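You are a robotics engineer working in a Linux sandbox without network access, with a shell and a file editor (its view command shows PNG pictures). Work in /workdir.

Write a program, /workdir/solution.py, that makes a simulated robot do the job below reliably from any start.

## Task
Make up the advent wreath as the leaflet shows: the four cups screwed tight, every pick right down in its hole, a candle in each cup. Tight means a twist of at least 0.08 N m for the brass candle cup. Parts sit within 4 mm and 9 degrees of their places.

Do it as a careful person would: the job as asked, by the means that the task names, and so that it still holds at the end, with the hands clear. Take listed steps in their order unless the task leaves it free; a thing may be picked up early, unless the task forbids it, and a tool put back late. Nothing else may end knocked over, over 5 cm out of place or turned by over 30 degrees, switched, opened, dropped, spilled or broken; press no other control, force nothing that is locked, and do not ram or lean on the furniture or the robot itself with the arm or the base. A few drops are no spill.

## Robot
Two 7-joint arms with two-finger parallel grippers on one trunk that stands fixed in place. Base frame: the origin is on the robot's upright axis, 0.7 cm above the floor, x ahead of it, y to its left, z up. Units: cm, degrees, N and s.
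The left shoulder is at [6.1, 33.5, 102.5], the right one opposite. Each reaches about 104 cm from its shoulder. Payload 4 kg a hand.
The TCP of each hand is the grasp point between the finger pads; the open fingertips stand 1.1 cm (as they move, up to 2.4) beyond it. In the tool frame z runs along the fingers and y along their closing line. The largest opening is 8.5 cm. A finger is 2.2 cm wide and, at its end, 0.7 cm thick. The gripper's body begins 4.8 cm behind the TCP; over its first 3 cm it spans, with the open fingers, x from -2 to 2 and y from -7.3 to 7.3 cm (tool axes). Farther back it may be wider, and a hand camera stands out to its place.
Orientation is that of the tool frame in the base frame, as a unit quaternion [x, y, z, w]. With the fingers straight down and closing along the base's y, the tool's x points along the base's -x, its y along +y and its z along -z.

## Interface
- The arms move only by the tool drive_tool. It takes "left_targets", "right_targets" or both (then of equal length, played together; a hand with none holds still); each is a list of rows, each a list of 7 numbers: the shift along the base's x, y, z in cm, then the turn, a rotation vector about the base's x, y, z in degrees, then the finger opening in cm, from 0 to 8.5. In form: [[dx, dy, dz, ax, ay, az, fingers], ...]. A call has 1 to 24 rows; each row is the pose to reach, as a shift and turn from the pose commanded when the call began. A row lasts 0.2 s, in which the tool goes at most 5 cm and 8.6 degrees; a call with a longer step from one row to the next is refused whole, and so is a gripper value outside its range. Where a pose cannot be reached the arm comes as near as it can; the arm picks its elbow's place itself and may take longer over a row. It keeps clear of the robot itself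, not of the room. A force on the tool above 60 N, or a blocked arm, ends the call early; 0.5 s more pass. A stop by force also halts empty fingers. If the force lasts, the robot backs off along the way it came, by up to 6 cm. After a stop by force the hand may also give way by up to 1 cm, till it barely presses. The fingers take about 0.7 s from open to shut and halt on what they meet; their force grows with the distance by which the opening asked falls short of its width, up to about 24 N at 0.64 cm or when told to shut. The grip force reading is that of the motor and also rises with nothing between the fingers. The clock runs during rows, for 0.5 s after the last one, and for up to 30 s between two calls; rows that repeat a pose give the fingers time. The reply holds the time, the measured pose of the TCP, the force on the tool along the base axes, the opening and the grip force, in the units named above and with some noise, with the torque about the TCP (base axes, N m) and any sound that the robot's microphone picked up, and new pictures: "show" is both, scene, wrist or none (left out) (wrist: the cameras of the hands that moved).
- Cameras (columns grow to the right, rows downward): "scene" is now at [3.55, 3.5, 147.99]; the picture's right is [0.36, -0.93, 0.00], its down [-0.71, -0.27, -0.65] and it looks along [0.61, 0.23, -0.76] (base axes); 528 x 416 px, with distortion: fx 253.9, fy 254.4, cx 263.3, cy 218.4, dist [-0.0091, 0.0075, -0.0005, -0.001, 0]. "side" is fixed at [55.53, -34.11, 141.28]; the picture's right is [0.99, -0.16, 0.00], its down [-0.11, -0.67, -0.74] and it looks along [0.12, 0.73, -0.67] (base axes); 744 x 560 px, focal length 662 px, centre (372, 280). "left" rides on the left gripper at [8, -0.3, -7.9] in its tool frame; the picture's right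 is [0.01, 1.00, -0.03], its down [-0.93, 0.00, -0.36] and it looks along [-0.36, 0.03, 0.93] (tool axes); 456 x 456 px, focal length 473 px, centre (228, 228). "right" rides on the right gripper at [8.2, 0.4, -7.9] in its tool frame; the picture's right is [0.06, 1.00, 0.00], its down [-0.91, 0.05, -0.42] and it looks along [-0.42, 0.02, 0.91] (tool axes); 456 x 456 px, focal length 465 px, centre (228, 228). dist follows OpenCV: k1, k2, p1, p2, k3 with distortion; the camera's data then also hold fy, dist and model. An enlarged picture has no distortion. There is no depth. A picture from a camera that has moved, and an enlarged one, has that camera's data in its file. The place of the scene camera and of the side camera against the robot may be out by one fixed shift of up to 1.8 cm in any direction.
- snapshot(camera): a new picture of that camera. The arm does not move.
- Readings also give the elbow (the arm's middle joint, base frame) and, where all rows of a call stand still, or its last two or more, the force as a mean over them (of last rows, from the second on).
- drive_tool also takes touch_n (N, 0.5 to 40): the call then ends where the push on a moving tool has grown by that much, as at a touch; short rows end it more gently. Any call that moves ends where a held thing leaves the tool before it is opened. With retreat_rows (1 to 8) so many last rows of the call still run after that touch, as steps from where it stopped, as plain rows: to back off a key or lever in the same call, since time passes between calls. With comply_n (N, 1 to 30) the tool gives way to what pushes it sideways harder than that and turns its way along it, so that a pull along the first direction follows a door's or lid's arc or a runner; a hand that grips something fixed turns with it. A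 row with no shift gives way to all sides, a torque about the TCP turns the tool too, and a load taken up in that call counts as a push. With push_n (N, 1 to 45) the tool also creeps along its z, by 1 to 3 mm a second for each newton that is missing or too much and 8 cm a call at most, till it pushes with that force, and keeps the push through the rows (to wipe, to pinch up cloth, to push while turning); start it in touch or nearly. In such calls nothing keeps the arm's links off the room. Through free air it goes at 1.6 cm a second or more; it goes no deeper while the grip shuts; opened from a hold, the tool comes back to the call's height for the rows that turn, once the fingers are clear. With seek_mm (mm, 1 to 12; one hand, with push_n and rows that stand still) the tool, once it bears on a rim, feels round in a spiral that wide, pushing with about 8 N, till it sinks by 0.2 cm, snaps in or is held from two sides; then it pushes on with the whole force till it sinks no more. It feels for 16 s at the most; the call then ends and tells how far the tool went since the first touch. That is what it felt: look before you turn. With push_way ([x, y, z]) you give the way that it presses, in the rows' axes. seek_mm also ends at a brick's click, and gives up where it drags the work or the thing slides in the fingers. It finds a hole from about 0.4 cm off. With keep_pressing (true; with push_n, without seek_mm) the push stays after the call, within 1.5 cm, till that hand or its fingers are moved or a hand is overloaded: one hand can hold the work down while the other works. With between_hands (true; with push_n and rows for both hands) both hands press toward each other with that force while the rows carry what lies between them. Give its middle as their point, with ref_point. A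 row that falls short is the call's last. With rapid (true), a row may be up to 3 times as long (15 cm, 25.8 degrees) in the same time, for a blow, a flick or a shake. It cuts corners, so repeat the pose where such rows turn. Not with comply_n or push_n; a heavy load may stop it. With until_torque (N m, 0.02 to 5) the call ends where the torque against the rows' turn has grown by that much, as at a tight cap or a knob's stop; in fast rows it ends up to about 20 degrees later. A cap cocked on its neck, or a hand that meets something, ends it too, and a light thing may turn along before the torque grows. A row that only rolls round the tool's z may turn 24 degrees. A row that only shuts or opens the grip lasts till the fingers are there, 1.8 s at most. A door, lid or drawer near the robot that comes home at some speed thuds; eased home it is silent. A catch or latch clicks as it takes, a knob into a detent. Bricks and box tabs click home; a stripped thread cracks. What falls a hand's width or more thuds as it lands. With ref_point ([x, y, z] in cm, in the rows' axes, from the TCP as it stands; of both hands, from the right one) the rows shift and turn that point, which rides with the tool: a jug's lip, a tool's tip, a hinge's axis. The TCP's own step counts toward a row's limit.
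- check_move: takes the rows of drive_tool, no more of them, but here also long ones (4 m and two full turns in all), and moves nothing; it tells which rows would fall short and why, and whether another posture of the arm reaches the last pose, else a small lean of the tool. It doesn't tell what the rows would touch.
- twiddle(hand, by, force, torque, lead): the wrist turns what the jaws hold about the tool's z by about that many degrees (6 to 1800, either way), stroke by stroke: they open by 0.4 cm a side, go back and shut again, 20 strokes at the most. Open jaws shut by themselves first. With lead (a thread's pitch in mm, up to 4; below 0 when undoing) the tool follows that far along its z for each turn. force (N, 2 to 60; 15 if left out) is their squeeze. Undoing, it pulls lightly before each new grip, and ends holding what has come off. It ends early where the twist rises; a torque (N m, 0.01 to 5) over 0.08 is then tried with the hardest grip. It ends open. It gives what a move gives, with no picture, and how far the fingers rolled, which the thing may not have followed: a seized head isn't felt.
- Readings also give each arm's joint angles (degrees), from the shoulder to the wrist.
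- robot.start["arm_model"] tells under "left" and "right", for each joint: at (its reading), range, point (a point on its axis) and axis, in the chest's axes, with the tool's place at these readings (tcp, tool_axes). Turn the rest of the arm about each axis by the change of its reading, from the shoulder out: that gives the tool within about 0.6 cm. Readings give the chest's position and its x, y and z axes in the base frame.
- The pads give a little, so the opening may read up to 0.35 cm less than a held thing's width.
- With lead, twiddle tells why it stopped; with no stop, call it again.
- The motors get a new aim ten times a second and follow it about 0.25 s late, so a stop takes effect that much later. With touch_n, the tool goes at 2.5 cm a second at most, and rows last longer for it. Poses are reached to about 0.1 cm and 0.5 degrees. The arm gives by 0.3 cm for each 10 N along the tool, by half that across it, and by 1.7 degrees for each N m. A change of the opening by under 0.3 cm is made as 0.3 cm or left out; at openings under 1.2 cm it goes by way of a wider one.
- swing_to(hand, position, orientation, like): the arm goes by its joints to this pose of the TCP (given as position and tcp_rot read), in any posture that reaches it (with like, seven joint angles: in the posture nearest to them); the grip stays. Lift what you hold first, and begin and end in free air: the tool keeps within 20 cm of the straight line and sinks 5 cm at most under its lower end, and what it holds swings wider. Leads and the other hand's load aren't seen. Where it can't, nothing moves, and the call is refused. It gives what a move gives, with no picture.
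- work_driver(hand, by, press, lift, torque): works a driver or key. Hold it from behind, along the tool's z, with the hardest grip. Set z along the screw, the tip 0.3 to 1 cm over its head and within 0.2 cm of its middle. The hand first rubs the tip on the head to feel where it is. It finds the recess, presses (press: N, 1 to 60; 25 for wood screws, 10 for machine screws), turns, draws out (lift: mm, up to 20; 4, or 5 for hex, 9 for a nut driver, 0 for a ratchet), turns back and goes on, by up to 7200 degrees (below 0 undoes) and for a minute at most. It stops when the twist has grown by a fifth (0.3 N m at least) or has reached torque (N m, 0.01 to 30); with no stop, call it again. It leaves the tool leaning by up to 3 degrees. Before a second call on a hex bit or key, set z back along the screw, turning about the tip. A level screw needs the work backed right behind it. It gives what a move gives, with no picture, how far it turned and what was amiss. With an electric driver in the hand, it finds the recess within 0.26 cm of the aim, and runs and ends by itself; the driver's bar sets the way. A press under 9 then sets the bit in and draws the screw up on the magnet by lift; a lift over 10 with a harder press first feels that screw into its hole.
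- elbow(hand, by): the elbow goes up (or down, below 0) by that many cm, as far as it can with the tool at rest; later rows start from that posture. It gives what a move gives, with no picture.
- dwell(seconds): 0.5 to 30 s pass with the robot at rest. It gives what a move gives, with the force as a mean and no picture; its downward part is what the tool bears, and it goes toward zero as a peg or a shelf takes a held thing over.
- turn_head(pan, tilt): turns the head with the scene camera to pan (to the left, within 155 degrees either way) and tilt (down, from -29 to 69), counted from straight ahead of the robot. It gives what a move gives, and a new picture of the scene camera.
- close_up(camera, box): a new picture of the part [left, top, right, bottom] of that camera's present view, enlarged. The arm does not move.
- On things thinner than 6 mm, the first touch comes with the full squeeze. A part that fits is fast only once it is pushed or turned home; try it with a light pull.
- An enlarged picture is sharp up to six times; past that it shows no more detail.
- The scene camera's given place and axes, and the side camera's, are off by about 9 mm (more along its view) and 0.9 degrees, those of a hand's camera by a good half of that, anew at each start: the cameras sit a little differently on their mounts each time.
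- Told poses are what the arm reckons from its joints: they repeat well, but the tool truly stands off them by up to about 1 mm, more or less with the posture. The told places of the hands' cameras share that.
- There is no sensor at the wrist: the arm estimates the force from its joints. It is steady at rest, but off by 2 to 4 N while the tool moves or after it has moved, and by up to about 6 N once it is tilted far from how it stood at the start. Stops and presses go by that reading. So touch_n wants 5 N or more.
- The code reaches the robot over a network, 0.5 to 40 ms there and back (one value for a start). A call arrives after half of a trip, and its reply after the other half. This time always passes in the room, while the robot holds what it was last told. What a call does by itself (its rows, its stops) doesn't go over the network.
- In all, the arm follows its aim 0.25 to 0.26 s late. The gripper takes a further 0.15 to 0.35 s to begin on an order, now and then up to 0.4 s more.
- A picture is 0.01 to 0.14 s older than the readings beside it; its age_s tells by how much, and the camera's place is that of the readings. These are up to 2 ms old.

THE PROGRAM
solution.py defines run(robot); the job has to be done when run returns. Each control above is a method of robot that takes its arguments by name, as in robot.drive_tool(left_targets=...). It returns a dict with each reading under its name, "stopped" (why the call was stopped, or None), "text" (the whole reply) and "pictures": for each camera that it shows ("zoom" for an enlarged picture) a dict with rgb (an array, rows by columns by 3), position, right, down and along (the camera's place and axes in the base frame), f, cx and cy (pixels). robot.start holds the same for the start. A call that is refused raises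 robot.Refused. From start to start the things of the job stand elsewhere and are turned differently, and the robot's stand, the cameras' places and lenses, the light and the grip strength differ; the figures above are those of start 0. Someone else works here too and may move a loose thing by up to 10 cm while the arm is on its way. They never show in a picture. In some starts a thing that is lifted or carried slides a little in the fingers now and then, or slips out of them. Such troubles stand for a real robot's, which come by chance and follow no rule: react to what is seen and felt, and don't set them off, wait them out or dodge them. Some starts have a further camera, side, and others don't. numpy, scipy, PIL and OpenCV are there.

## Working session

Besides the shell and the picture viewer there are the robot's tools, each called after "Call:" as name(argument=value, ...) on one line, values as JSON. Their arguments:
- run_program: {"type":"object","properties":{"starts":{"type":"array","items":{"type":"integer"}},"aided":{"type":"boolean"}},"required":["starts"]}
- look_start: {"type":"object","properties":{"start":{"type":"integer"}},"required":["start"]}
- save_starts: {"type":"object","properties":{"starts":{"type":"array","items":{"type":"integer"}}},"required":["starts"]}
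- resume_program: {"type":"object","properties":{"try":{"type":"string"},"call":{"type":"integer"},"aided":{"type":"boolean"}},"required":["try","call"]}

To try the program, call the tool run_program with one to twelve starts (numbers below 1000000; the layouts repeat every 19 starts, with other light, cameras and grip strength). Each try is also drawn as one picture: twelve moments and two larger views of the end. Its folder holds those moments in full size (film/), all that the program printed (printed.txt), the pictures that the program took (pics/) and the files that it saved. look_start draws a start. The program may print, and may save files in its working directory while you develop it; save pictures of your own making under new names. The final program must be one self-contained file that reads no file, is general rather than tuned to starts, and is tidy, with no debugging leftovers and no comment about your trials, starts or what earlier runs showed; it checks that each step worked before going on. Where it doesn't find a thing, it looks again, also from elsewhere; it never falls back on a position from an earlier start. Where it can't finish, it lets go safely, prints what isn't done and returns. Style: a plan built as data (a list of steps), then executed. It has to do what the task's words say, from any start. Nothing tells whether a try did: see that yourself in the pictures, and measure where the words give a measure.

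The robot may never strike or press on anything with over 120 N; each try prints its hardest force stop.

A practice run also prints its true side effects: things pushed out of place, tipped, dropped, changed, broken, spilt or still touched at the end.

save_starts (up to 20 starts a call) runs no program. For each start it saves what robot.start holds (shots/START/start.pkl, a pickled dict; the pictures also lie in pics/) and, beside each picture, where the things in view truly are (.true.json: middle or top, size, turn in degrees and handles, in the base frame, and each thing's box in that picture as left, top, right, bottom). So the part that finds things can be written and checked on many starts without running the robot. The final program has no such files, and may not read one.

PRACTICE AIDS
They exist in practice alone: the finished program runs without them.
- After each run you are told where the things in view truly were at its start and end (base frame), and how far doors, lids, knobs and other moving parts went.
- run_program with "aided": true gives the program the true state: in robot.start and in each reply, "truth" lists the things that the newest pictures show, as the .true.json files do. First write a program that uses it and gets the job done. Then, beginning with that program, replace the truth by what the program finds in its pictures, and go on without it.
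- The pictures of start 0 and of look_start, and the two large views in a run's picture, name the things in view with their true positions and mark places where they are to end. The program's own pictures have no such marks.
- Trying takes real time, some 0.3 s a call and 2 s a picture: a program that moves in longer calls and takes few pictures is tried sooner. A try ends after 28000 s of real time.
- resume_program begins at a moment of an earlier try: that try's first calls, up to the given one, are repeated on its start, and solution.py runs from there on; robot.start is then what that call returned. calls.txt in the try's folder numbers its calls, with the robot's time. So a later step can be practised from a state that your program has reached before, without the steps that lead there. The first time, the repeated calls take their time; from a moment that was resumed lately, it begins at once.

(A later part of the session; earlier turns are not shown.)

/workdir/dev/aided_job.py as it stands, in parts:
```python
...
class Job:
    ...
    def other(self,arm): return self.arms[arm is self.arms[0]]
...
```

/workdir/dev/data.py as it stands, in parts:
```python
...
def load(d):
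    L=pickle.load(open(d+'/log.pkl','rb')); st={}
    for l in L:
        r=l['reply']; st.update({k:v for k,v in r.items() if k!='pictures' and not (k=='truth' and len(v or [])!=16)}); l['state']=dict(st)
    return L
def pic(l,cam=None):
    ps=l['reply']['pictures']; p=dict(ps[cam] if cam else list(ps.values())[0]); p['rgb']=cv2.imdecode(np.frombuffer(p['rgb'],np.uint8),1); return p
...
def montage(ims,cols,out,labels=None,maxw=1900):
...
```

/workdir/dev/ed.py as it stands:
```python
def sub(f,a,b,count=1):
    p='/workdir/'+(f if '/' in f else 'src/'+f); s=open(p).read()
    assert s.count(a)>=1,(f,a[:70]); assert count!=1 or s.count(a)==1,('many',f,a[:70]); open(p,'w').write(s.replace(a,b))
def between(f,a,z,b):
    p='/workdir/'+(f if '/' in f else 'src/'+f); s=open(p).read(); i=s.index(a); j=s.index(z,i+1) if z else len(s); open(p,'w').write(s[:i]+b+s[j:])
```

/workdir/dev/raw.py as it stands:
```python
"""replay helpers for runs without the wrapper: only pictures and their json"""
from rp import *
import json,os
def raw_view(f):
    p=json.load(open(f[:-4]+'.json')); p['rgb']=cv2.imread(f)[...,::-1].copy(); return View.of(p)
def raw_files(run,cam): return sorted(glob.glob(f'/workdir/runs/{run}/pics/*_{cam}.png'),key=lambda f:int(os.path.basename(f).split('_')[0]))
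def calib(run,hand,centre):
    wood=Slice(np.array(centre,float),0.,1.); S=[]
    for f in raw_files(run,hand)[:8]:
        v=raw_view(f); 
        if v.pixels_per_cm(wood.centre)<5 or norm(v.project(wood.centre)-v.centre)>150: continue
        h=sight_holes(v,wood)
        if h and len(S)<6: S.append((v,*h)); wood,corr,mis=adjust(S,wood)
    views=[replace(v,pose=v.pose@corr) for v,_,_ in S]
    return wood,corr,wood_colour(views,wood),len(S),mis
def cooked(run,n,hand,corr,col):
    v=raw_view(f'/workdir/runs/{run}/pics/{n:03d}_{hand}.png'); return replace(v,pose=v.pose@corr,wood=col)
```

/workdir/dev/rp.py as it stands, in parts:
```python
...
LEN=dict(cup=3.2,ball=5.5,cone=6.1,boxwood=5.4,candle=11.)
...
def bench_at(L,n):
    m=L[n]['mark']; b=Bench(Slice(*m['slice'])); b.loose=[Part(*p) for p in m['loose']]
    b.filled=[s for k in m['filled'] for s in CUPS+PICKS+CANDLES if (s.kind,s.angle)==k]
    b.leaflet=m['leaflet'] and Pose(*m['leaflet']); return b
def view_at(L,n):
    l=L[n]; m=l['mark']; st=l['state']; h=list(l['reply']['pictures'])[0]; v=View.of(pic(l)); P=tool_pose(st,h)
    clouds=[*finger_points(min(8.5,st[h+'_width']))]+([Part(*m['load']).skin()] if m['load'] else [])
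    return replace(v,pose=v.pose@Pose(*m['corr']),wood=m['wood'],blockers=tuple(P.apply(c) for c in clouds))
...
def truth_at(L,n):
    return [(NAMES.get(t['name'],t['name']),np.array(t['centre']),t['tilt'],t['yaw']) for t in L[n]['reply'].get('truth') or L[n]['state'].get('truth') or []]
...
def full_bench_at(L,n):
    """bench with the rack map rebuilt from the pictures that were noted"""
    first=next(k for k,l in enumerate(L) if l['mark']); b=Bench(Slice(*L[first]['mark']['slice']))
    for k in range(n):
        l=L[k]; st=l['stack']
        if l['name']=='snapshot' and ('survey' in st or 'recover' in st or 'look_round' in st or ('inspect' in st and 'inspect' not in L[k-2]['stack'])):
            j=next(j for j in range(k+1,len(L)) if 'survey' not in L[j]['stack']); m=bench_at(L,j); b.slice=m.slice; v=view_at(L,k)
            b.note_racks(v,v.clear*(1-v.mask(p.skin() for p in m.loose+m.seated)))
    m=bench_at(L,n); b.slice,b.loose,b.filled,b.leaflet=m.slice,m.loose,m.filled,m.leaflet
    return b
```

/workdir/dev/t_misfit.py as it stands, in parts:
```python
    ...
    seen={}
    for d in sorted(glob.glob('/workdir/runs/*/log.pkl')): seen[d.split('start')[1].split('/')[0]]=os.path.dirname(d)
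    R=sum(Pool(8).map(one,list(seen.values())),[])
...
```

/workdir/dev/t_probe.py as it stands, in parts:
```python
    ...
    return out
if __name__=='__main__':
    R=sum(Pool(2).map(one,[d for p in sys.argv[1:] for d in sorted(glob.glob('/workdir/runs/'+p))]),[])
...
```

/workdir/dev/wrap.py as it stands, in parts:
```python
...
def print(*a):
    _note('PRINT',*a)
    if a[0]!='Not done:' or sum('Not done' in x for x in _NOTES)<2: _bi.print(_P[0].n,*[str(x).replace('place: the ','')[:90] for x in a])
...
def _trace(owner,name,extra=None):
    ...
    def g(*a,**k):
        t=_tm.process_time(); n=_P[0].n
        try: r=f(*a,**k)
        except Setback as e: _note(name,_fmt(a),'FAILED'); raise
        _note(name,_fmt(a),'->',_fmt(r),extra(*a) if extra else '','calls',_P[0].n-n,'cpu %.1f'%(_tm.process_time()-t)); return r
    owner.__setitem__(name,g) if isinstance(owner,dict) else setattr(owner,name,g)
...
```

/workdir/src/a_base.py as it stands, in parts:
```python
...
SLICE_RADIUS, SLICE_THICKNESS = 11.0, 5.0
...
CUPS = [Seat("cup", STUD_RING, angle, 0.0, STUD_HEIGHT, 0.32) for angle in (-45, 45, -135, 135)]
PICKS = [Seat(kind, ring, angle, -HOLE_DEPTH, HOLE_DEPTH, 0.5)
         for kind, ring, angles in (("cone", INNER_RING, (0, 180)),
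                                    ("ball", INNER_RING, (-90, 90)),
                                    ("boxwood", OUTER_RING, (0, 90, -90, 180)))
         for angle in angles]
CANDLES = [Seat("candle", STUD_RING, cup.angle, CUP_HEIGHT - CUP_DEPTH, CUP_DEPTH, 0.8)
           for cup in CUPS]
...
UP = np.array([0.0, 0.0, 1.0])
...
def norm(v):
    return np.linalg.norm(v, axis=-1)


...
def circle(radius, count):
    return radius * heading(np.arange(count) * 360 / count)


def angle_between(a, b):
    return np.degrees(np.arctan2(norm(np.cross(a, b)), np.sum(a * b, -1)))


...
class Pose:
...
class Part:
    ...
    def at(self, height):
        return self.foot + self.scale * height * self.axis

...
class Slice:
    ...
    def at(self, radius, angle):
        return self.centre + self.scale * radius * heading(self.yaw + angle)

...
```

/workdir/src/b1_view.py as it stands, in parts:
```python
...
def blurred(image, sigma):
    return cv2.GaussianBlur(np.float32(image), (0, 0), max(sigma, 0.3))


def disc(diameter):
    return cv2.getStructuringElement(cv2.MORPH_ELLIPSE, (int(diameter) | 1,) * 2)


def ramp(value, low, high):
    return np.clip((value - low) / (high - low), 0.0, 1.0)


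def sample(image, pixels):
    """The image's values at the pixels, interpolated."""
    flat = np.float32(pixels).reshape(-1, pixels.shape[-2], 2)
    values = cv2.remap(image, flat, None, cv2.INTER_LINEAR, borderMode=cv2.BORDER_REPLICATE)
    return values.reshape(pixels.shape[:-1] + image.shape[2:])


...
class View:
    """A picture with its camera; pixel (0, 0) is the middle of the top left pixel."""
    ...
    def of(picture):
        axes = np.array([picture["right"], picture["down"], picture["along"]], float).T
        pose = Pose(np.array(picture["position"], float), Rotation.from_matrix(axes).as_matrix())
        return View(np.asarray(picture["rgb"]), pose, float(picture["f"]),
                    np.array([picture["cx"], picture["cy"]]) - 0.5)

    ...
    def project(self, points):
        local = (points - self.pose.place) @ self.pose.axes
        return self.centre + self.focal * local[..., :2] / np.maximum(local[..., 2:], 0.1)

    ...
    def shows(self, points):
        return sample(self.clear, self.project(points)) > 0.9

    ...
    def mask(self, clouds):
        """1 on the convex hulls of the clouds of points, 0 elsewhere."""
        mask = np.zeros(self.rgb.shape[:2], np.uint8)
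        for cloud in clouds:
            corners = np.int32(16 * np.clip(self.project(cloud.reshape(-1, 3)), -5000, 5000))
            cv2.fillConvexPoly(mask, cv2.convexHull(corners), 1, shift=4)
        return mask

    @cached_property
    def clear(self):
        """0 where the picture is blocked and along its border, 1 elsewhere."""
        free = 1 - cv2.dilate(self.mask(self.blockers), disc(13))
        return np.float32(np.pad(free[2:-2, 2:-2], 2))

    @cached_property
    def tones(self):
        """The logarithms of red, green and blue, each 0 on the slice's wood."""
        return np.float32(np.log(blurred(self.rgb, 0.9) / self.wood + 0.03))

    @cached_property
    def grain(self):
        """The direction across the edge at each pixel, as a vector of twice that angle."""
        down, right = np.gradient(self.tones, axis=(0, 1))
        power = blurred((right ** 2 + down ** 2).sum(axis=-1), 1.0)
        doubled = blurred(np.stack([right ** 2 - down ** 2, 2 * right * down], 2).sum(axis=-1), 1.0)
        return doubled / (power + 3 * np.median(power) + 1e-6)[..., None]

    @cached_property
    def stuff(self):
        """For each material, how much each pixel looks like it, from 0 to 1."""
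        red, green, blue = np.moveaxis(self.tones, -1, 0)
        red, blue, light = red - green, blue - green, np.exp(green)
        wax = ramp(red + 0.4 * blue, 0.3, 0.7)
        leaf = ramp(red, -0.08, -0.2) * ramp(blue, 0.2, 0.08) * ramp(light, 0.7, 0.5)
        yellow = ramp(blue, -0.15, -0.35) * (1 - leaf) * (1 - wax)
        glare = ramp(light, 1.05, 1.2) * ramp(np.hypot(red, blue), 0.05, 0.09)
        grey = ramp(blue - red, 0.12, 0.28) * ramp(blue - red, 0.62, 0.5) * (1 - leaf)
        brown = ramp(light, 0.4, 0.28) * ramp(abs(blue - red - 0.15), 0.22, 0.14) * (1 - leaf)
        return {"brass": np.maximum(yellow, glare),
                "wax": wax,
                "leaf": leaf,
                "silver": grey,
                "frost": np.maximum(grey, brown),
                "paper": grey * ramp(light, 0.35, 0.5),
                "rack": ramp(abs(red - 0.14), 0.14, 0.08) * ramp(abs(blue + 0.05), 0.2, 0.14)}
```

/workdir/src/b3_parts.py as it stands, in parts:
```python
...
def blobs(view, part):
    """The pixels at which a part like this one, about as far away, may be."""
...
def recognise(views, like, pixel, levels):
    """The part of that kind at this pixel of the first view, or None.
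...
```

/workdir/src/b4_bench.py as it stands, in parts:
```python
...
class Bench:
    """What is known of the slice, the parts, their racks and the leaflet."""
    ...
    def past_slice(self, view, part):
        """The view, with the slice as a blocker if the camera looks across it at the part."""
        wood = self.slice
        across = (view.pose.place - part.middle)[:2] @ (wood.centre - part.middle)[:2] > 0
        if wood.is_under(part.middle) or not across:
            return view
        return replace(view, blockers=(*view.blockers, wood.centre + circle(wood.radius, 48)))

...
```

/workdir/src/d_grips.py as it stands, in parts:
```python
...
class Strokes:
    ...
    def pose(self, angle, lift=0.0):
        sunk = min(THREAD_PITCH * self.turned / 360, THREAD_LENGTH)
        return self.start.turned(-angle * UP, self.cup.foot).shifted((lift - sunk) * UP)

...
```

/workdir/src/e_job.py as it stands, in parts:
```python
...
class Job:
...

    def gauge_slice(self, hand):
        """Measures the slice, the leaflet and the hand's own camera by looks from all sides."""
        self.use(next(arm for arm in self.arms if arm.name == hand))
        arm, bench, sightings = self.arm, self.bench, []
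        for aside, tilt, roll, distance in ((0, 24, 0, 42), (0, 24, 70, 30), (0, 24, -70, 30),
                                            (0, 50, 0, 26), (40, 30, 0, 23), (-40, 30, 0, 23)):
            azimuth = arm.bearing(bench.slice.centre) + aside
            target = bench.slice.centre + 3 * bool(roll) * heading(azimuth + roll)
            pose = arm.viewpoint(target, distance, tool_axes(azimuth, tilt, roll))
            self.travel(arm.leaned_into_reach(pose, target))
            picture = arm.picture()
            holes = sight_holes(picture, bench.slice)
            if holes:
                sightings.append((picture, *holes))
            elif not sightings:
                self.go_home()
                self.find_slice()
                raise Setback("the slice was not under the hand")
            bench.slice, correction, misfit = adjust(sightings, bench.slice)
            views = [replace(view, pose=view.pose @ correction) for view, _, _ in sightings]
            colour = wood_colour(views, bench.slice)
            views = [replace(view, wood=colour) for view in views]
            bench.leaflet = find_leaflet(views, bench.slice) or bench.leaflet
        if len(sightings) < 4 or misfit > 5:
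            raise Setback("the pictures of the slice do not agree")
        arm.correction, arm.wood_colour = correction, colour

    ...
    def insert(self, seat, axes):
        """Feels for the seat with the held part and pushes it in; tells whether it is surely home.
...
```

```bash
cd /workdir/dev && cat > mk_insp.py <<'E'
"""dataset of all inspections (two views) and grip checks with truth"""
from rp import *
from multiprocessing import Pool
import re,os
def table_col(L,h):
    ns=[n for n,l in enumerate(L) if l['name']=='snapshot' and 'gauge_slice' in l['stack'] and h in l['reply'].get('pictures',{})][-6:]
    j=next(j for j in range(ns[-1],len(L)) if L[j]['mark'].get('arm')==h and L[j]['mark'].get('wood') is not None)
    m=L[j]['mark']; w=Slice(*m['slice'])
    V=[replace(View.of(pic(L[n])),pose=View.of(pic(L[n])).pose@Pose(*m['corr'])) for n in ns]
    pts=np.vstack([np.r_[w.centre[:2],w.table_height]+circle(w.radius+r,120) for r in (2,3,4)])
    return np.median(np.vstack([sample(v.rgb,v.project(pts))[v.shows(pts)] for v in V]),0),m['wood']
def slim(L,n):
    v=view_at(L,n); return dict(png=list(L[n]['reply']['pictures'].values())[0]['rgb'],pose=(v.pose.place,v.pose.axes),focal=v.focal,centre=v.centre,wood=v.wood,blockers=v.blockers,hand=L[n]['mark']['arm'])
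def one(d):
    out=f'/tmp/insp/{os.path.basename(d)}.pkl'
    try:
        L=load(d); tabs={h:table_col(L,h) for h in ('left','right')}
    except Exception as e: return d,repr(e)
    R=[]; ns=[n for n,l in enumerate(L) if l['name']=='snapshot' and 'inspect' in l['stack']]; k=0
    while k<len(ns)-1:
        a,b=ns[k],ns[k+1]
        if not all('inspect' in L[j]['stack'] for j in range(a,b)): k+=1; continue
        k+=2; m=L[a]['mark']; B=bench_at(L,a); v=view_at(L,a)
        if not B.loose: continue
        p=min(B.loose,key=lambda p:norm(v.project(p.middle)-v.centre))
        R.append(dict(run=os.path.basename(d),n=a,views=[slim(L,a),slim(L,b)],mark=m,part=(p.kind,p.scale,p.foot,p.axis),truth=truth_at(L,b),truth0=truth_at(L,a),tabs=tabs))
    pickle.dump(R,open(out,'wb')); load.cache_clear()
    return d,len(R),[(np.log(t/w+.03)@[[1,0,-1],[-1,-1,0],[0,1,1]],w) for t,w in tabs.values()]
if __name__=='__main__':
    os.makedirs('/tmp/insp',exist_ok=True)
    ds=[d for d in sorted(glob.glob('/workdir/runs/*')) if int(os.path.basename(d)[:3])>=14 and os.path.exists(d+'/log.pkl')]
    with Pool(2) as P:
        for r in P.imap(one,ds): print(r[0][14:],*r[1:])
E
time python3 mk_insp.py 2>&1 | sed 's/array//g' | awk '{k=$1; sub(/^[0-9]+_/,"",k); if(!(k in s)){s[k]=1; print}}'
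```

```text
014_start11 18 [(([-0.26,  0.33,  0.59]), ([201., 166., 131.])), (([-0.29,  0.36,  0.65]), ([199., 165., 131.]))]
014_start13 11 [(([-0.22,  0.39,  0.61]), ([227., 199., 163.])), (([-0.23,  0.43,  0.66]), ([195., 157., 121.]))]
014_start17 21 [(([-0.29,  0.42,  0.71]), ([192., 154., 114.])), (([-0.26,  0.44,  0.7 ]), ([190., 164., 122.]))]
014_start2 18 [(([-0.24,  0.36,  0.6 ]), ([224., 194., 146.])), (([-0.26,  0.29,  0.56]), ([179., 157., 128.]))]
014_start4 16 [(([-0.29,  0.44,  0.73]), ([184., 158., 113.])), (([-0.29,  0.49,  0.78]), ([119., 102.,  72.]))]
014_start5 16 [(([-0.24,  0.33,  0.57]), ([196., 181., 131.])), (([-0.3 ,  0.37,  0.66]), ([196., 175., 113.]))]
014_start6 16 [(([-0.39,  0.29,  0.68]), ([182., 161., 137.])), (([-0.38,  0.34,  0.72]), ([178., 158., 125.]))]
014_start7 15 [(([-0.37,  0.36,  0.74]), ([182., 167., 119.])), (([-0.36,  0.34,  0.7 ]), ([206., 177., 131.]))]
014_start8 16 [(([-0.23,  0.44,  0.67]), ([193., 173., 138.])), (([-0.3 ,  0.52,  0.82]), ([189., 170., 135.]))]
014_start9 17 [(([-0.23,  0.37,  0.6 ]), ([160., 140., 120.])), (([-0.3 ,  0.41,  0.72]), ([159., 153., 120.]))]
016_start10 1 [(([-0.37,  0.38,  0.75]), ([186., 147., 128.])), (([-0.36,  0.38,  0.74]), ([181., 156., 126.]))]
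016_start41 1 [(([-0.3 ,  0.29,  0.59]), ([218., 206., 151.])), (([-0.31,  0.28,  0.58]), ([193., 184., 147.]))]
016_start48 1 [(([-0.32,  0.27,  0.59]), ([177., 156., 138.])), (([-0.29,  0.27,  0.56]), ([147., 141., 125.]))]
016_start50 1 [(([-0.14,  0.33,  0.47]), ([184. , 177. , 136.5])), (([-0.14,  0.39,  0.53]), ([172., 156., 128.]))]
016_start52 1 [(([-0.38,  0.36,  0.74]), ([171., 157., 133.])), (([-0.46,  0.41,  0.87]), ([189., 172., 124.]))]
016_start53 2 [(([-0.4 ,  0.34,  0.73]), ([208., 196., 157.])), (([-0.4 ,  0.38,  0.78]), ([177., 169., 127.]))]
016_start54 1 [(([-0.25,  0.34,  0.6 ]), ([205., 178., 137.])), (([-0.3 ,  0.37,  0.67]), ([188., 174., 138.]))]
016_start56 1 [(([-0.26,  0.53,  0.79]), ([195., 167., 119.])), (([-0.25,  0.49,  0.74]), ([196., 168., 133.]))]
016_start57 1 [(([-0.3,  0.5,  0.8]), ([182., 157., 116.])), (([-0.22,  0.45,  0.67]), ([191., 174., 139.]))]
016_start58 1 [(([-0.31,  0.44,  0.74]), ([151., 142., 115.])), (([-0.25,  0.42,  0.68]), ([166., 138., 112.]))]
019_start67 25 [(([-0.23,  0.41,  0.64]), ([185., 156., 124.])), (([-0.22,  0.42,  0.64]), ([188., 174., 122.]))]
019_start69 27 [(([-0.24,  0.36,  0.59]), ([170., 151., 124.])), (([-0.24,  0.42,  0.66]), ([184.5, 153. , 114. ]))]
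019_start71 27 [(([-0.28,  0.56,  0.85]), ([185., 173., 121.])), (([-0.24,  0.53,  0.77]), ([203., 166., 129.]))]
020_start73 26 [(([-0.27,  0.5 ,  0.78]), ([184., 153., 116.])), (([-0.31,  0.62,  0.93]), ([199., 184., 135.]))]
020_start75 27 [(([-0.26,  0.34,  0.6 ]), ([216. , 185. , 152.5])), (([-0.27,  0.34,  0.61]), ([198., 179., 144.]))]
020_start76 53 [(([-0.3 ,  0.29,  0.59]), ([189., 170., 138.])), (([-0.31,  0.29,  0.61]), ([208., 189., 136.]))]
020_start90 25 [(([-0.3,  0.5,  0.8]), ([199., 173., 140.])), (([-0.24,  0.49,  0.73]), ([200., 164., 128.]))]
021_start78 16 [(([-0.24,  0.35,  0.59]), ([180., 153., 118.])), (([-0.21,  0.35,  0.56]), ([169., 161., 121.]))]
021_start80 16 [(([-0.35,  0.35,  0.7 ]), ([180., 156., 115.])), (([-0.35,  0.41,  0.76]), ([190., 181., 131.]))]
021_start83 17 [(([-0.33,  0.28,  0.61]), ([159., 136., 120.])), (([-0.3 ,  0.38,  0.68]), ([185., 166., 123.]))]
021_start86 16 [(([-0.34,  0.33,  0.67]), ([176., 178., 143.])), (([-0.34,  0.36,  0.71]), ([156., 146., 105.]))]
021_start88 17 [(([-0.15,  0.36,  0.51]), ([200., 170., 133.])), (([-0.15,  0.28,  0.43]), ([216., 173., 143.]))]
021_start89 17 [(([-0.31,  0.28,  0.59]), ([198., 167., 122.])), (([-0.39,  0.36,  0.74]), ([192., 165., 125.]))]
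021_start91 16 [(([-0.25,  0.3 ,  0.55]), ([222., 190., 157.])), (([-0.25,  0.32,  0.57]), ([167., 146., 110.]))]
021_start92 17 [(([-0.32,  0.55,  0.86]), ([185., 171., 123.])), (([-0.33,  0.47,  0.8 ]), ([163., 153., 133.]))]
021_start94 17 [(([-0.29,  0.34,  0.62]), ([204., 172., 131.])), (([-0.31,  0.35,  0.66]), ([178., 154., 124.]))]
021_start95 19 [(([-0.35,  0.38,  0.73]), ([181., 170., 130.])), (([-0.31,  0.36,  0.67]), ([189., 165., 128.]))]
021_start96 16 [(([-0.31,  0.26,  0.57]), ([163., 143., 113.])), (([-0.29,  0.32,  0.61]), ([203., 187., 142.]))]
021_start98 17 [(([-0.29,  0.34,  0.63]), ([184., 167., 138.])), (([-0.26,  0.26,  0.52]), ([196., 175., 140.]))]
022_start77 17 [(([-0.24,  0.25,  0.49]), ([189., 176., 132.])), (([-0.29,  0.32,  0.6 ]), ([168., 153., 106.]))]
022_start79 36 [(([-0.28,  0.28,  0.57]), ([210., 189., 155.])), (([-0.32,  0.29,  0.61]), ([197., 189., 156.]))]
022_start81 27 [(([-0.39,  0.38,  0.77]), ([188., 167., 124.])), (([-0.34,  0.37,  0.71]), ([212., 173., 135.]))]
022_start82 33 [(([-0.32,  0.35,  0.68]), ([177., 156., 130.])), (([-0.37,  0.33,  0.7 ]), ([166., 156., 121.]))]
023_start84 26 [(([-0.27,  0.35,  0.63]), ([203., 187., 142.])), (([-0.24,  0.33,  0.57]), ([184., 160., 129.]))]
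023_start85 52 [(([-0.26,  0.26,  0.52]), ([192., 168., 135.])), (([-0.23,  0.25,  0.48]), ([172., 151., 118.]))]
024_start87 StopIteration()
024_start93 28 [(([-0.36,  0.4 ,  0.76]), ([194., 154., 112.])), (([-0.32,  0.34,  0.65]), ([199., 189., 146.]))]
025_start100 16 [(([-0.42,  0.25,  0.67]), ([200., 176., 130.])), (([-0.39,  0.33,  0.72]), ([166., 150., 122.]))]
025_start101 17 [(([-0.31,  0.42,  0.74]), ([192., 175., 138.])), (([-0.33,  0.4 ,  0.73]), ([196., 160., 127.]))]
025_start102 18 [(([-0.24,  0.36,  0.6 ]), ([168., 139., 114.])), (([-0.25,  0.47,  0.72]), ([151., 144., 101.]))]
025_start103 19 [(([-0.32,  0.4 ,  0.72]), ([194., 170., 136.])), (([-0.35,  0.41,  0.76]), ([197., 157., 125.]))]
025_start104 22 [(([-0.36,  0.36,  0.72]), ([182., 163., 119.])), (([-0.28,  0.31,  0.59]), ([211., 190., 140.]))]
025_start105 18 [(([-0.29,  0.28,  0.57]), ([201., 168., 134.])), (([-0.35,  0.34,  0.69]), ([128., 116.,  80.]))]
025_start106 16 [(([-0.33,  0.31,  0.64]), ([215., 189., 142.])), (([-0.38,  0.34,  0.71]), ([177., 148., 119.]))]
025_start107 16 [(([-0.16,  0.29,  0.44]), ([186., 168., 122.])), (([-0.23,  0.35,  0.58]), ([177., 160., 128.]))]
025_start108 18 [(([-0.28,  0.41,  0.69]), ([203., 161., 126.])), (([-0.24,  0.42,  0.66]), ([195., 181., 136.]))]
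025_start109 16 [(([-0.27,  0.38,  0.65]), ([203., 167., 125.])), (([-0.28,  0.37,  0.65]), ([174., 158., 130.]))]
025_start110 20 [(([-0.31,  0.31,  0.62]), ([201., 171., 135.])), (([-0.33,  0.35,  0.68]), ([202., 172., 133.]))]
027_start111 16 [(([-0.27,  0.39,  0.66]), ([246., 216., 162.])), (([-0.28,  0.32,  0.59]), ([196. , 170. , 131.5]))]
027_start112 16 [(([-0.41,  0.33,  0.74]), ([183., 167., 121.])), (([-0.39,  0.33,  0.71]), ([172., 150., 108.]))]
027_start113 17 [(([-0.44,  0.44,  0.88]), ([175., 146., 112.])), (([-0.38,  0.46,  0.84]), ([186., 159., 120.]))]
027_start114 17 [(([-0.42,  0.38,  0.8 ]), ([176., 163., 110.])), (([-0.39,  0.35,  0.75]), ([173., 162., 124.]))]
027_start115 19 [(([-0.28,  0.38,  0.66]), ([177., 160., 109.])), (([-0.22,  0.38,  0.59]), ([156., 132., 110.]))]
real	0m22.913s
user	0m38.617s
sys	0m3.002s
```

```bash
cd /workdir/dev && cat > t_insp.py <<'E'
"""t_insp.py TAG kinds [grey] : recognise on all logged inspections, compared with truth"""
from rp import *
from multiprocessing import Pool
import collections,time,os
def mkview(s,tabs,grey):
    v=View(cv2.imdecode(np.frombuffer(s['png'],np.uint8),1),Pose(*s['pose']),s['focal'],s['centre'],s['wood'],s['blockers'])
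    if grey:   # recolour the table toward neutral
        tab,w=tabs[s['hand']]; t=np.log(tab/w+.03); t=t-t[1]; im=np.log(blurred(v.rgb,1.0)/w+.03); c=im-im[...,1:2]
        k=ramp(norm(c-t),.25,.1)[...,None]; want=np.array([-.17,0,.3])
        v=replace(v,rgb=np.uint8(np.clip(v.rgb*np.exp(k*(want-t)),0,255)))
    return v
def setup(r,grey=False):
    m=r['mark']; b=Bench(Slice(*m['slice'])); b.loose=[Part(*p) for p in m['loose']]
    b.filled=[s for k in m['filled'] for s in CUPS+PICKS+CANDLES if (s.kind,s.angle)==k]; b.leaflet=m['leaflet'] and Pose(*m['leaflet'])
    part=Part(*r['part']); first,second=[mkview(s,r['tabs'],grey) for s in r['views']]
    return b,part,[first,b.past_slice(second,part)]
def core(b,part,views):
    wood=b.slice; first=views[0]
    levels = wood.table_height + wood.scale * np.array([0, 0.5, 1, 1.5]) * SLICE_THICKNESS
    for pixel in sorted(blobs(first, part), key=lambda pixel: norm(pixel - first.centre))[:2]:
        found = recognise(views, part, pixel, levels)
        if found and all(norm(found.middle - other.middle) > 2 for other in b.seated) and norm(found.middle - part.middle) < 7: return found
def cen(p): return p.at(LEN[p.kind]/2)
def judge(r,b,part,f):
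    T=[t for t in r['truth'] if t[0]==part.kind and all(norm(t[1]-cen(o))>1.5 for o in b.seated)]
    t=min(T,key=lambda t:norm(t[1]-cen(f or part)),default=None)
    if f is None: return ('missed' if t is not None and norm(t[1]-cen(part))<3 else 'absent'),0,0,(t[2] if t else -1)
    if t is None or norm(t[1]-cen(f))>4: return ('unknown' if part.kind=='cup' else 'ghost'),0,0,-1
    e=norm(t[1]-cen(f)); a=abs(angle_between(f.axis,UP)-t[2])
    return ('ok' if e<.6 and a<15 else 'wrong'),e,a,t[2]
def one(f):
    out=[]
    for r in pickle.load(open(f,'rb')):
        if r['part'][0] not in KINDS: continue
        b,part,views=setup(r,GREY); t=time.process_time(); fd=core(b,part,views)
        out.append((r['run'],r['n'],part.kind,*judge(r,b,part,fd),time.process_time()-t,fd and (fd.foot,fd.axis)))
    return out
if __name__=='__main__':
    KINDS=sys.argv[2].split(','); GREY=len(sys.argv)>3; cv2.setNumThreads(0)
    with Pool(2) as P: R=sum(P.map(one,sorted(glob.glob('/tmp/insp/*.pkl')),1),[])
    pickle.dump(R,open(f'/tmp/insp_{sys.argv[1]}.pkl','wb'))
    for k in KINDS:
        for up in (True,False):
            Q=[r for r in R if r[2]==k and (r[6]<15)==up]; print(k,'up' if up else 'lying',dict(collections.Counter(r[3] for r in Q)),'cpu %.1f'%np.mean([r[7] for r in Q] or [0]),'err %.3f'%np.mean([r[4] for r in Q if r[3]=='ok'] or [0]))
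    print('; '.join(f'{r[0]}:{r[1]} {r[2]} {r[3]} {r[4]:.1f} {r[5]:.0f} t{r[6]:.0f}' for r in R if r[3] in('missed','wrong','ghost')))
E
export OMP_NUM_THREADS=1 OPENBLAS_NUM_THREADS=1; time python3 t_insp.py old_ball ball
```

```text
ball up {'ok': 167, 'absent': 5} cpu 0.4 err 0.152
ball lying {'wrong': 11, 'ok': 33, 'absent': 3} cpu 0.4 err 0.190
018_start52:580 ball wrong 0.9 48 t123; 018_start52:589 ball wrong 1.0 53 t123; 018_start52:598 ball wrong 0.7 37 t123; 018_start52:607 ball wrong 1.1 53 t123; 018_start52:616 ball wrong 0.9 46 t123; 018_start52:625 ball wrong 1.1 53 t123; 022_start79:782 ball wrong 1.0 25 t69; 022_start82:557 ball wrong 1.4 72 t158; 022_start82:616 ball wrong 1.3 63 t158; 022_start82:631 ball wrong 1.5 67 t158; 025_start87:629 ball wrong 1.0 10 t69
real	0m52.187s
user	1m37.590s
sys	0m0.937s
```

```bash
cd /workdir/dev && export OMP_NUM_THREADS=1 OPENBLAS_NUM_THREADS=1; time python3 t_insp.py old_ball_g ball grey
```

```text
ball up {'ok': 149, 'missed': 9, 'wrong': 6, 'ghost': 3, 'absent': 5} cpu 0.4 err 0.154
ball lying {'wrong': 17, 'ok': 23, 'missed': 4, 'absent': 3} cpu 0.5 err 0.198
014_start17:484 ball missed 0.0 0 t0; 014_start7:426 ball missed 0.0 0 t0; 017_start7:428 ball missed 0.0 0 t0; 018_start52:580 ball wrong 0.9 50 t123; 018_start52:589 ball wrong 1.0 52 t123; 018_start52:598 ball wrong 0.7 33 t123; 018_start52:607 ball wrong 1.0 48 t123; 018_start52:616 ball wrong 1.1 53 t123; 018_start52:625 ball wrong 0.9 48 t123; 019_start67:595 ball missed 0.0 0 t0; 020_start76:649 ball wrong 0.6 11 t69; 020_start90:568 ball missed 0.0 0 t68; 021_start86:476 ball wrong 1.3 73 t0; 021_start89:422 ball ghost 0.0 0 t-1; 021_start94:442 ball ghost 0.0 0 t-1; 022_start76:507 ball missed 0.0 0 t0; 022_start76:555 ball wrong 4.0 69 t69; 022_start76:570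 ball missed 0.0 0 t69; 022_start76:697 ball wrong 0.5 18 t69; 022_start76:951 ball wrong 0.4 17 t69; 022_start79:731 ball wrong 1.5 69 t69; 022_start79:744 ball wrong 1.3 18 t69; 022_start79:760 ball wrong 1.1 16 t69; 022_start79:782 ball missed 0.0 0 t69; 022_start82:540 ball wrong 1.4 73 t0; 022_start82:557 ball missed 0.0 0 t158; 022_start82:616 ball wrong 1.4 64 t158; 022_start82:631 ball wrong 1.6 68 t158; 023_start76:482 ball missed 0.0 0 t0; 023_start84:467 ball wrong 0.6 0 t0; 023_start85:516 ball wrong 1.1 0 t0; 024_start75:684 ball wrong 1.4 69 t69; 025_start102:581 ball missed 0.0 0 t3; 025_start106:483 ball wrong 1.3 67 t0; 025_start87:629 ball wrong 1.0 11 t69; 026_start102:210 ball missed 0.0 0 t0; 027_start102:472 ball missed 0.0 0 t0; 027_start111:483 ball ghost 0.0 0 t-1; 027_start112:562 ball wrong 1.3 0 t0
real	0m55.739s
user	1m42.792s
sys	0m2.629s
```

```bash
cd /workdir/dev && export OMP_NUM_THREADS=1 OPENBLAS_NUM_THREADS=1; cp -r ../src /tmp/src_028; cat ed.py; (time python3 t_insp.py old_cone cone; python3 t_insp.py old_cone_g cone grey)
```

```text
def sub(f,a,b,count=1):
    p='/workdir/'+(f if '/' in f else 'src/'+f); s=open(p).read()
    assert s.count(a)>=1,(f,a[:70]); assert count!=1 or s.count(a)==1,('many',f,a[:70]); open(p,'w').write(s.replace(a,b))
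def between(f,a,z,b):
    p='/workdir/'+(f if '/' in f else 'src/'+f); s=open(p).read(); i=s.index(a); j=s.index(z,i+1) if z else len(s); open(p,'w').write(s[:i]+b+s[j:])
cone up {'ok': 163, 'absent': 7} cpu 0.7 err 0.157
cone lying {'ok': 82, 'absent': 3} cpu 0.7 err 0.183

cone up {'ok': 163, 'absent': 7} cpu 0.7 err 0.172
cone lying {'ok': 36, 'missed': 45, 'absent': 4} cpu 0.8 err 0.213
019_start71:698 cone missed 0.0 0 t119; 019_start71:716 cone missed 0.0 0 t90; 019_start71:740 cone missed 0.0 0 t90; 019_start71:764 cone missed 0.0 0 t90; 019_start71:788 cone missed 0.0 0 t90; 019_start71:812 cone missed 0.0 0 t90; 019_start71:836 cone missed 0.0 0 t90; 019_start71:860 cone missed 0.0 0 t90; 019_start71:885 cone missed 0.0 0 t90; 020_start73:537 cone missed 0.0 0 t90; 020_start73:554 cone missed 0.0 0 t90; 020_start73:685 cone missed 0.0 0 t90; 020_start75:495 cone missed 0.0 0 t90; 020_start76:508 cone missed 0.0 0 t90; 020_start76:523 cone missed 0.0 0 t90; 022_start76:421 cone missed 0.0 0 t119; 022_start76:436 cone missed 0.0 0 t119; 022_start76:457 cone missed 0.0 0 t119; 022_start76:475 cone missed 0.0 0 t90; 022_start79:463 cone missed 0.0 0 t90; 022_start79:484 cone missed 0.0 0 t90; 022_start79:505 cone missed 0.0 0 t90; 022_start79:526 cone missed 0.0 0 t90; 022_start81:571 cone missed 0.0 0 t119; 022_start81:587 cone missed 0.0 0 t90; 023_start75:480 cone missed 0.0 0 t119; 023_start75:495 cone missed 0.0 0 t119; 023_start75:512 cone missed 0.0 0 t119; 023_start75:521 cone missed 0.0 0 t119; 023_start75:530 cone missed 0.0 0 t119; 023_start75:539 cone missed 0.0 0 t119; 023_start75:548 cone missed 0.0 0 t119; 023_start75:557 cone missed 0.0 0 t119; 023_start75:566 cone missed 0.0 0 t119; 023_start76:427 cone missed 0.0 0 t119; 023_start76:442 cone missed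 0.0 0 t90; 023_start76:457 cone missed 0.0 0 t90; 024_start75:459 cone missed 0.0 0 t90; 024_start81:541 cone missed 0.0 0 t90; 024_start81:557 cone missed 0.0 0 t90; 024_start93:986 cone missed 0.0 0 t90; 024_start93:1040 cone missed 0.0 0 t90; 024_start93:1093 cone missed 0.0 0 t90; 024_start93:1146 cone missed 0.0 0 t90; 025_start103:489 cone missed 0.0 0 t90
real	1m32.113s
user	2m51.246s
sys	0m1.240s
```

```bash
cd /workdir/dev && cat > /tmp/b.py <<'E'
import sys; sys.path.insert(0,'/workdir/dev')
from t_insp import *
from raw import calib,cooked
def rec(run,n): return next(r for r in pickle.load(open(f'/tmp/insp/{run}.pkl','rb')) if r['n']==n)
V=[]
for run,n in (('014_start17',484),('021_start89',422),('022_start76',555),('019_start71',698),('023_start75',480),('025_start103',489),('027_start111',483)):
    V.append(setup(rec(run,n),True)[2][0])
run='028_start117'
wood,corr,col,n,mis=calib(run,'left',[66.4,12.4,78.6])
V+=[cooked(run,k,'left',corr,col) for k in (498,567,578,556,571)]
ims=[]
for v in V:
    down, right = np.gradient(v.tones, axis=(0, 1))
    power = blurred((right ** 2 + down ** 2).sum(axis=-1), 1.0); print(np.sqrt(np.median(power)))
    g=v.tones[...,1]
    busy=cv2.morphologyEx(ramp(np.sqrt(power),.02,.04),cv2.MORPH_CLOSE,disc(21))
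    ims+=[v.rgb,np.uint8(255*ramp(np.sqrt(power),0,.1)),np.uint8(255*busy*v.stuff['frost'])]
montage(ims,6,'/workdir/v/a.png')
E
python3 /tmp/b.py
```

```text
0.016120125
0.016058348
0.02305014
0.01812201
0.020650921
0.026770841
0.024941148
0.021292094
0.018082133
0.029252052
0.021216365
0.027411189
```

View /workdir/v/a.png

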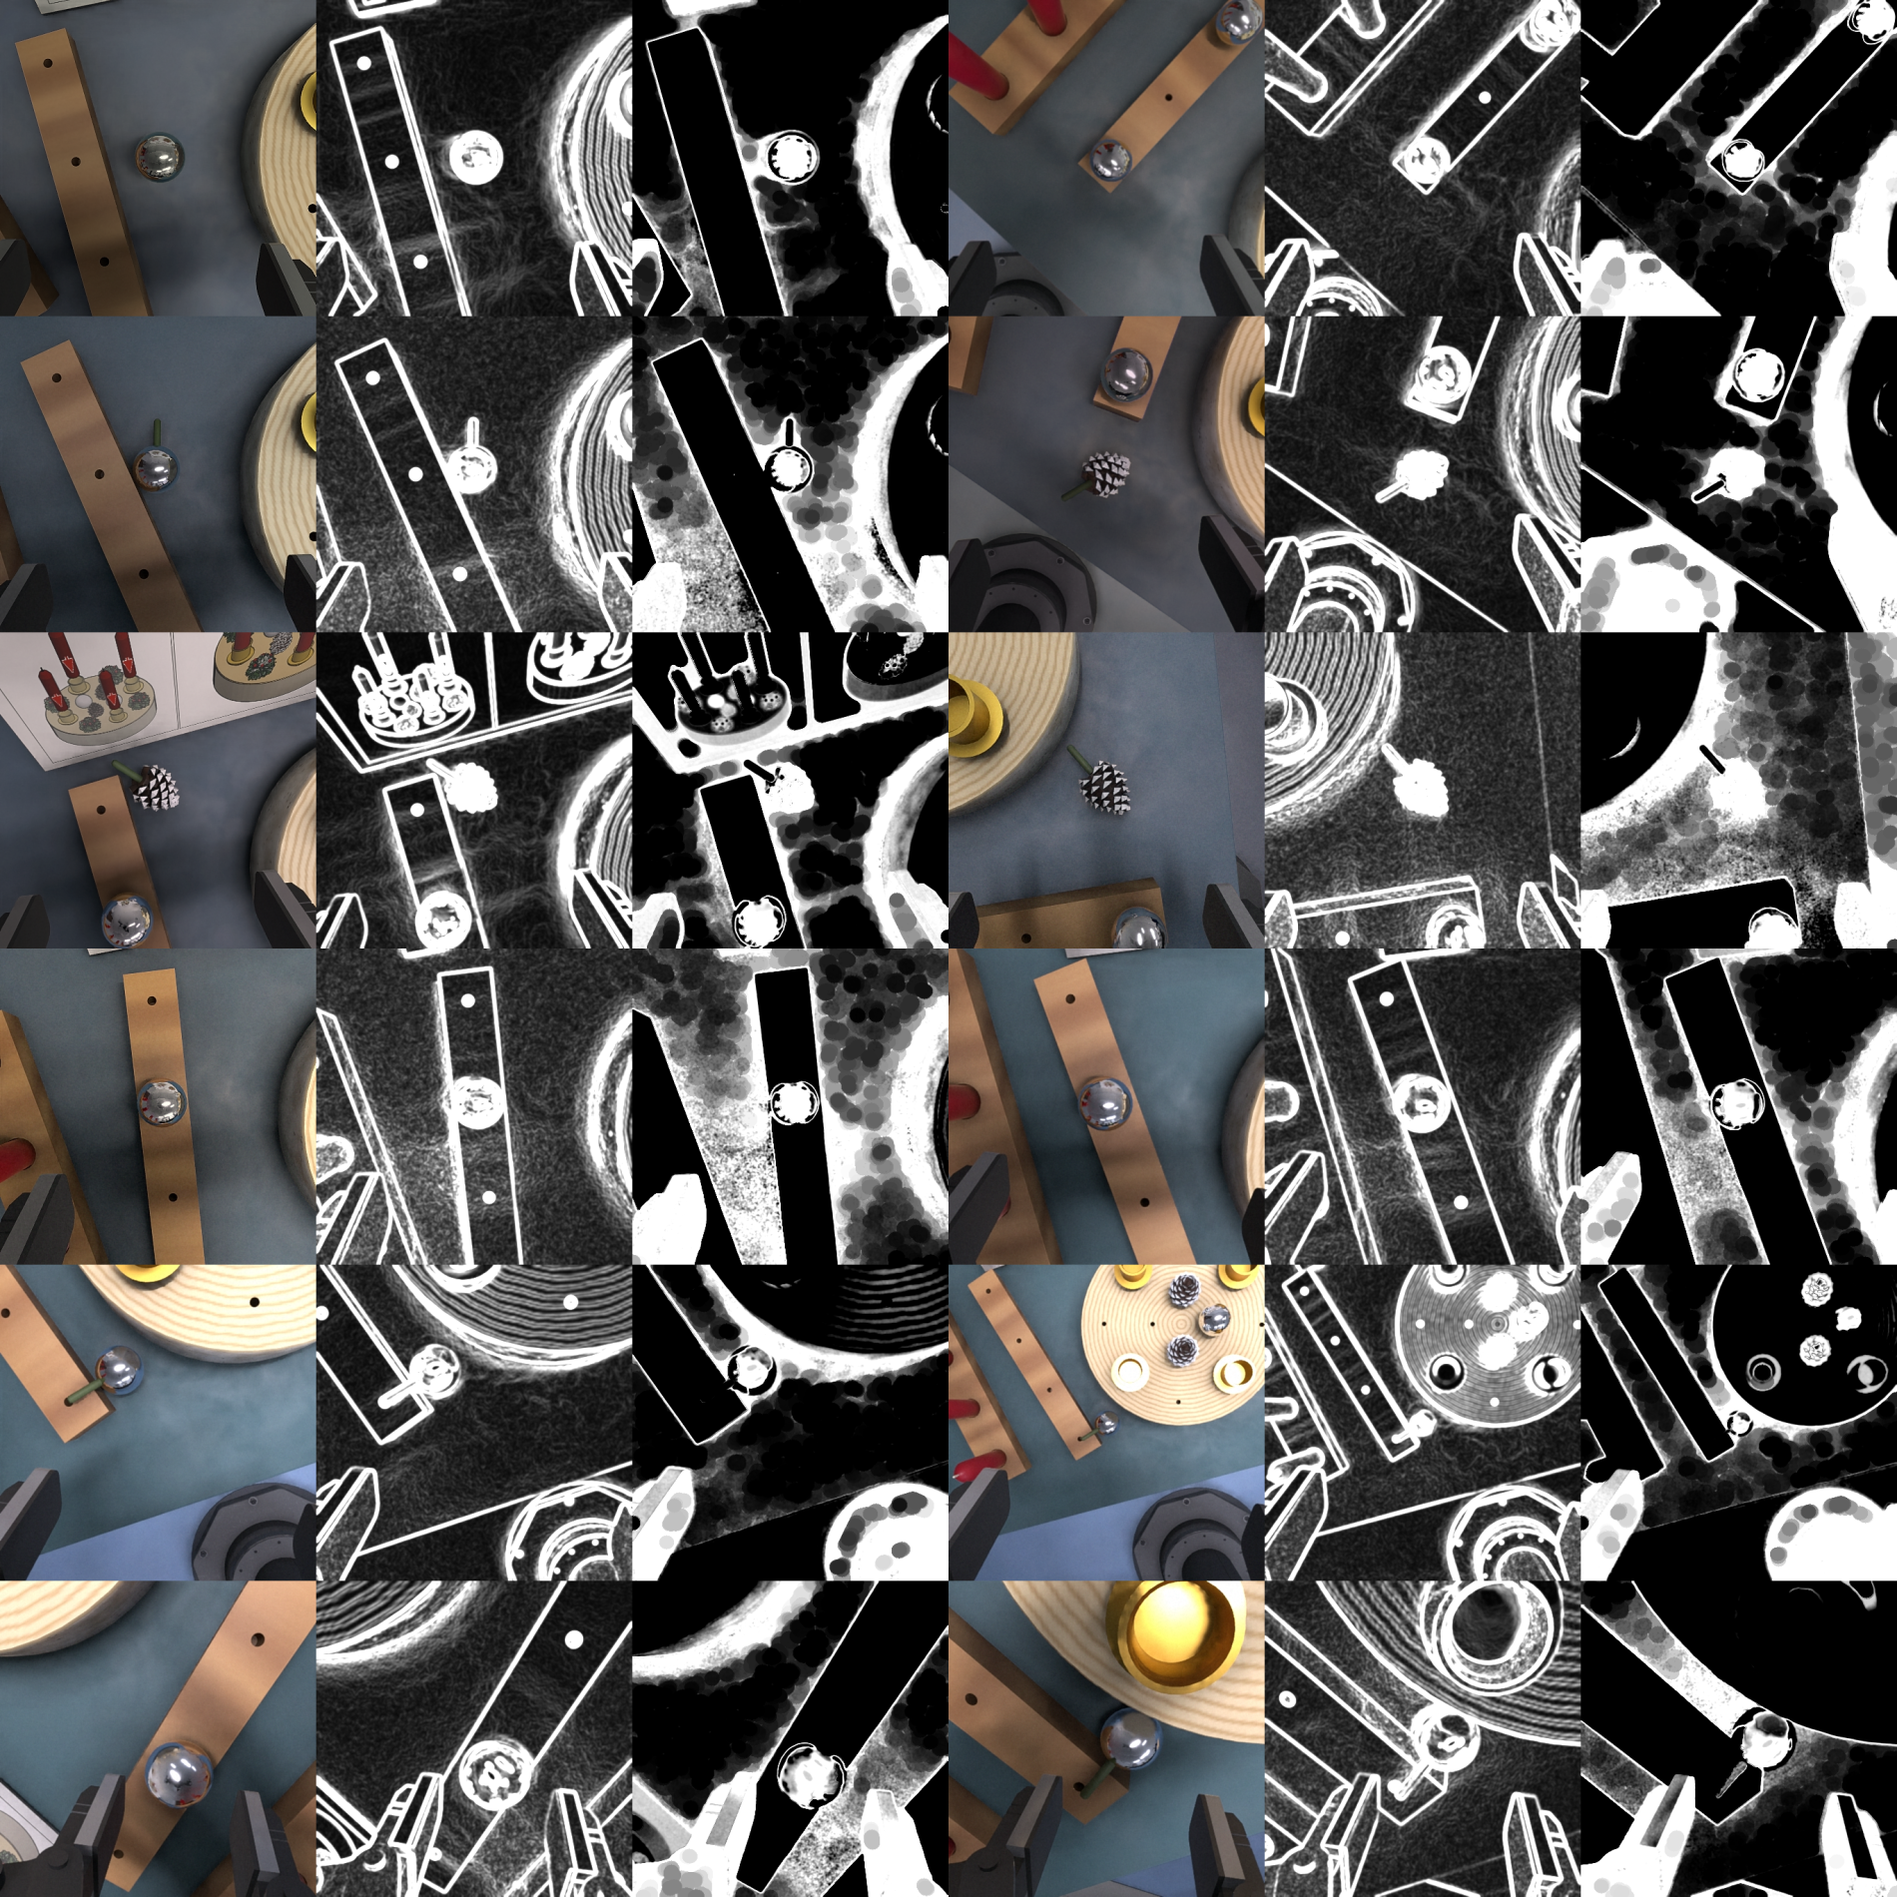

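```bash
cd /workdir/dev && export OMP_NUM_THREADS=1 OPENBLAS_NUM_THREADS=1; python3 - <<'E'
from ed import *
between('b1_view.py','''    @cached_property
    def grain(self):''','''    @cached_property
    def stuff(self):''','''    @cached_property
    def contrast(self):
        """The square of the tones' slope round each pixel."""
        down, right = np.gradient(self.tones, axis=(0, 1))
        return blurred((right ** 2 + down ** 2).sum(axis=-1), 1.0)

    @cached_property
    def grain(self):
        """The direction across the edge at each pixel, as a vector of twice that angle."""
        down, right = np.gradient(self.tones, axis=(0, 1))
        doubled = blurred(np.stack([right ** 2 - down ** 2, 2 * right * down], 2).sum(axis=-1), 1.0)
        return doubled / (self.contrast + 3 * np.median(self.contrast) + 1e-6)[..., None]

''')
sub('b1_view.py','''        return {"brass": np.maximum(yellow, glare),''','''        busy = cv2.erode(cv2.dilate(ramp(np.sqrt(self.contrast), 0.05, 0.1), disc(25)), disc(31))
        return {"brass": np.maximum(yellow, glare),''')
sub('b1_view.py','''                "silver": grey,
                "frost": np.maximum(grey, brown),''','''                "silver": busy * grey,
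                "frost": busy * np.maximum(grey, brown),''')
E
python3 t_insp.py n1 ball,cone; python3 t_insp.py n1g ball,cone grey
```

```text
ball up {'ok': 166, 'absent': 5, 'wrong': 1} cpu 0.5 err 0.153
ball lying {'wrong': 11, 'ok': 33, 'absent': 3} cpu 0.5 err 0.186
cone up {'ok': 163, 'absent': 7} cpu 0.7 err 0.155
cone lying {'ok': 82, 'absent': 3} cpu 0.7 err 0.184
018_start52:580 ball wrong 0.9 44 t123; 018_start52:589 ball wrong 1.1 52 t123; 018_start52:598 ball wrong 0.8 39 t123; 018_start52:607 ball wrong 1.1 53 t123; 018_start52:616 ball wrong 1.1 51 t123; 018_start52:625 ball wrong 1.1 53 t123; 022_start79:782 ball wrong 1.1 25 t69; 022_start82:557 ball wrong 1.4 72 t158; 022_start82:616 ball wrong 1.3 63 t158; 022_start82:631 ball wrong 1.6 67 t158; 023_start85:516 ball wrong 1.1 0 t0; 025_start87:629 ball wrong 1.0 10 t69
ball up {'ok': 166, 'absent': 5, 'wrong': 1} cpu 0.5 err 0.150
ball lying {'wrong': 11, 'ok': 33, 'absent': 3} cpu 0.5 err 0.184
cone up {'ok': 163, 'absent': 7} cpu 0.7 err 0.161
cone lying {'ok': 82, 'absent': 3} cpu 0.7 err 0.183
018_start52:580 ball wrong 0.9 49 t123; 018_start52:589 ball wrong 1.0 51 t123; 018_start52:598 ball wrong 0.9 43 t123; 018_start52:607 ball wrong 1.1 53 t123; 018_start52:616 ball wrong 0.9 44 t123; 018_start52:625 ball wrong 0.9 45 t123; 022_start79:782 ball wrong 1.1 27 t69; 022_start82:557 ball wrong 1.4 72 t158; 022_start82:616 ball wrong 1.5 65 t158; 022_start82:631 ball wrong 1.5 67 t158; 023_start85:516 ball wrong 1.1 0 t0; 025_start87:629 ball wrong 1.0 11 t69
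```

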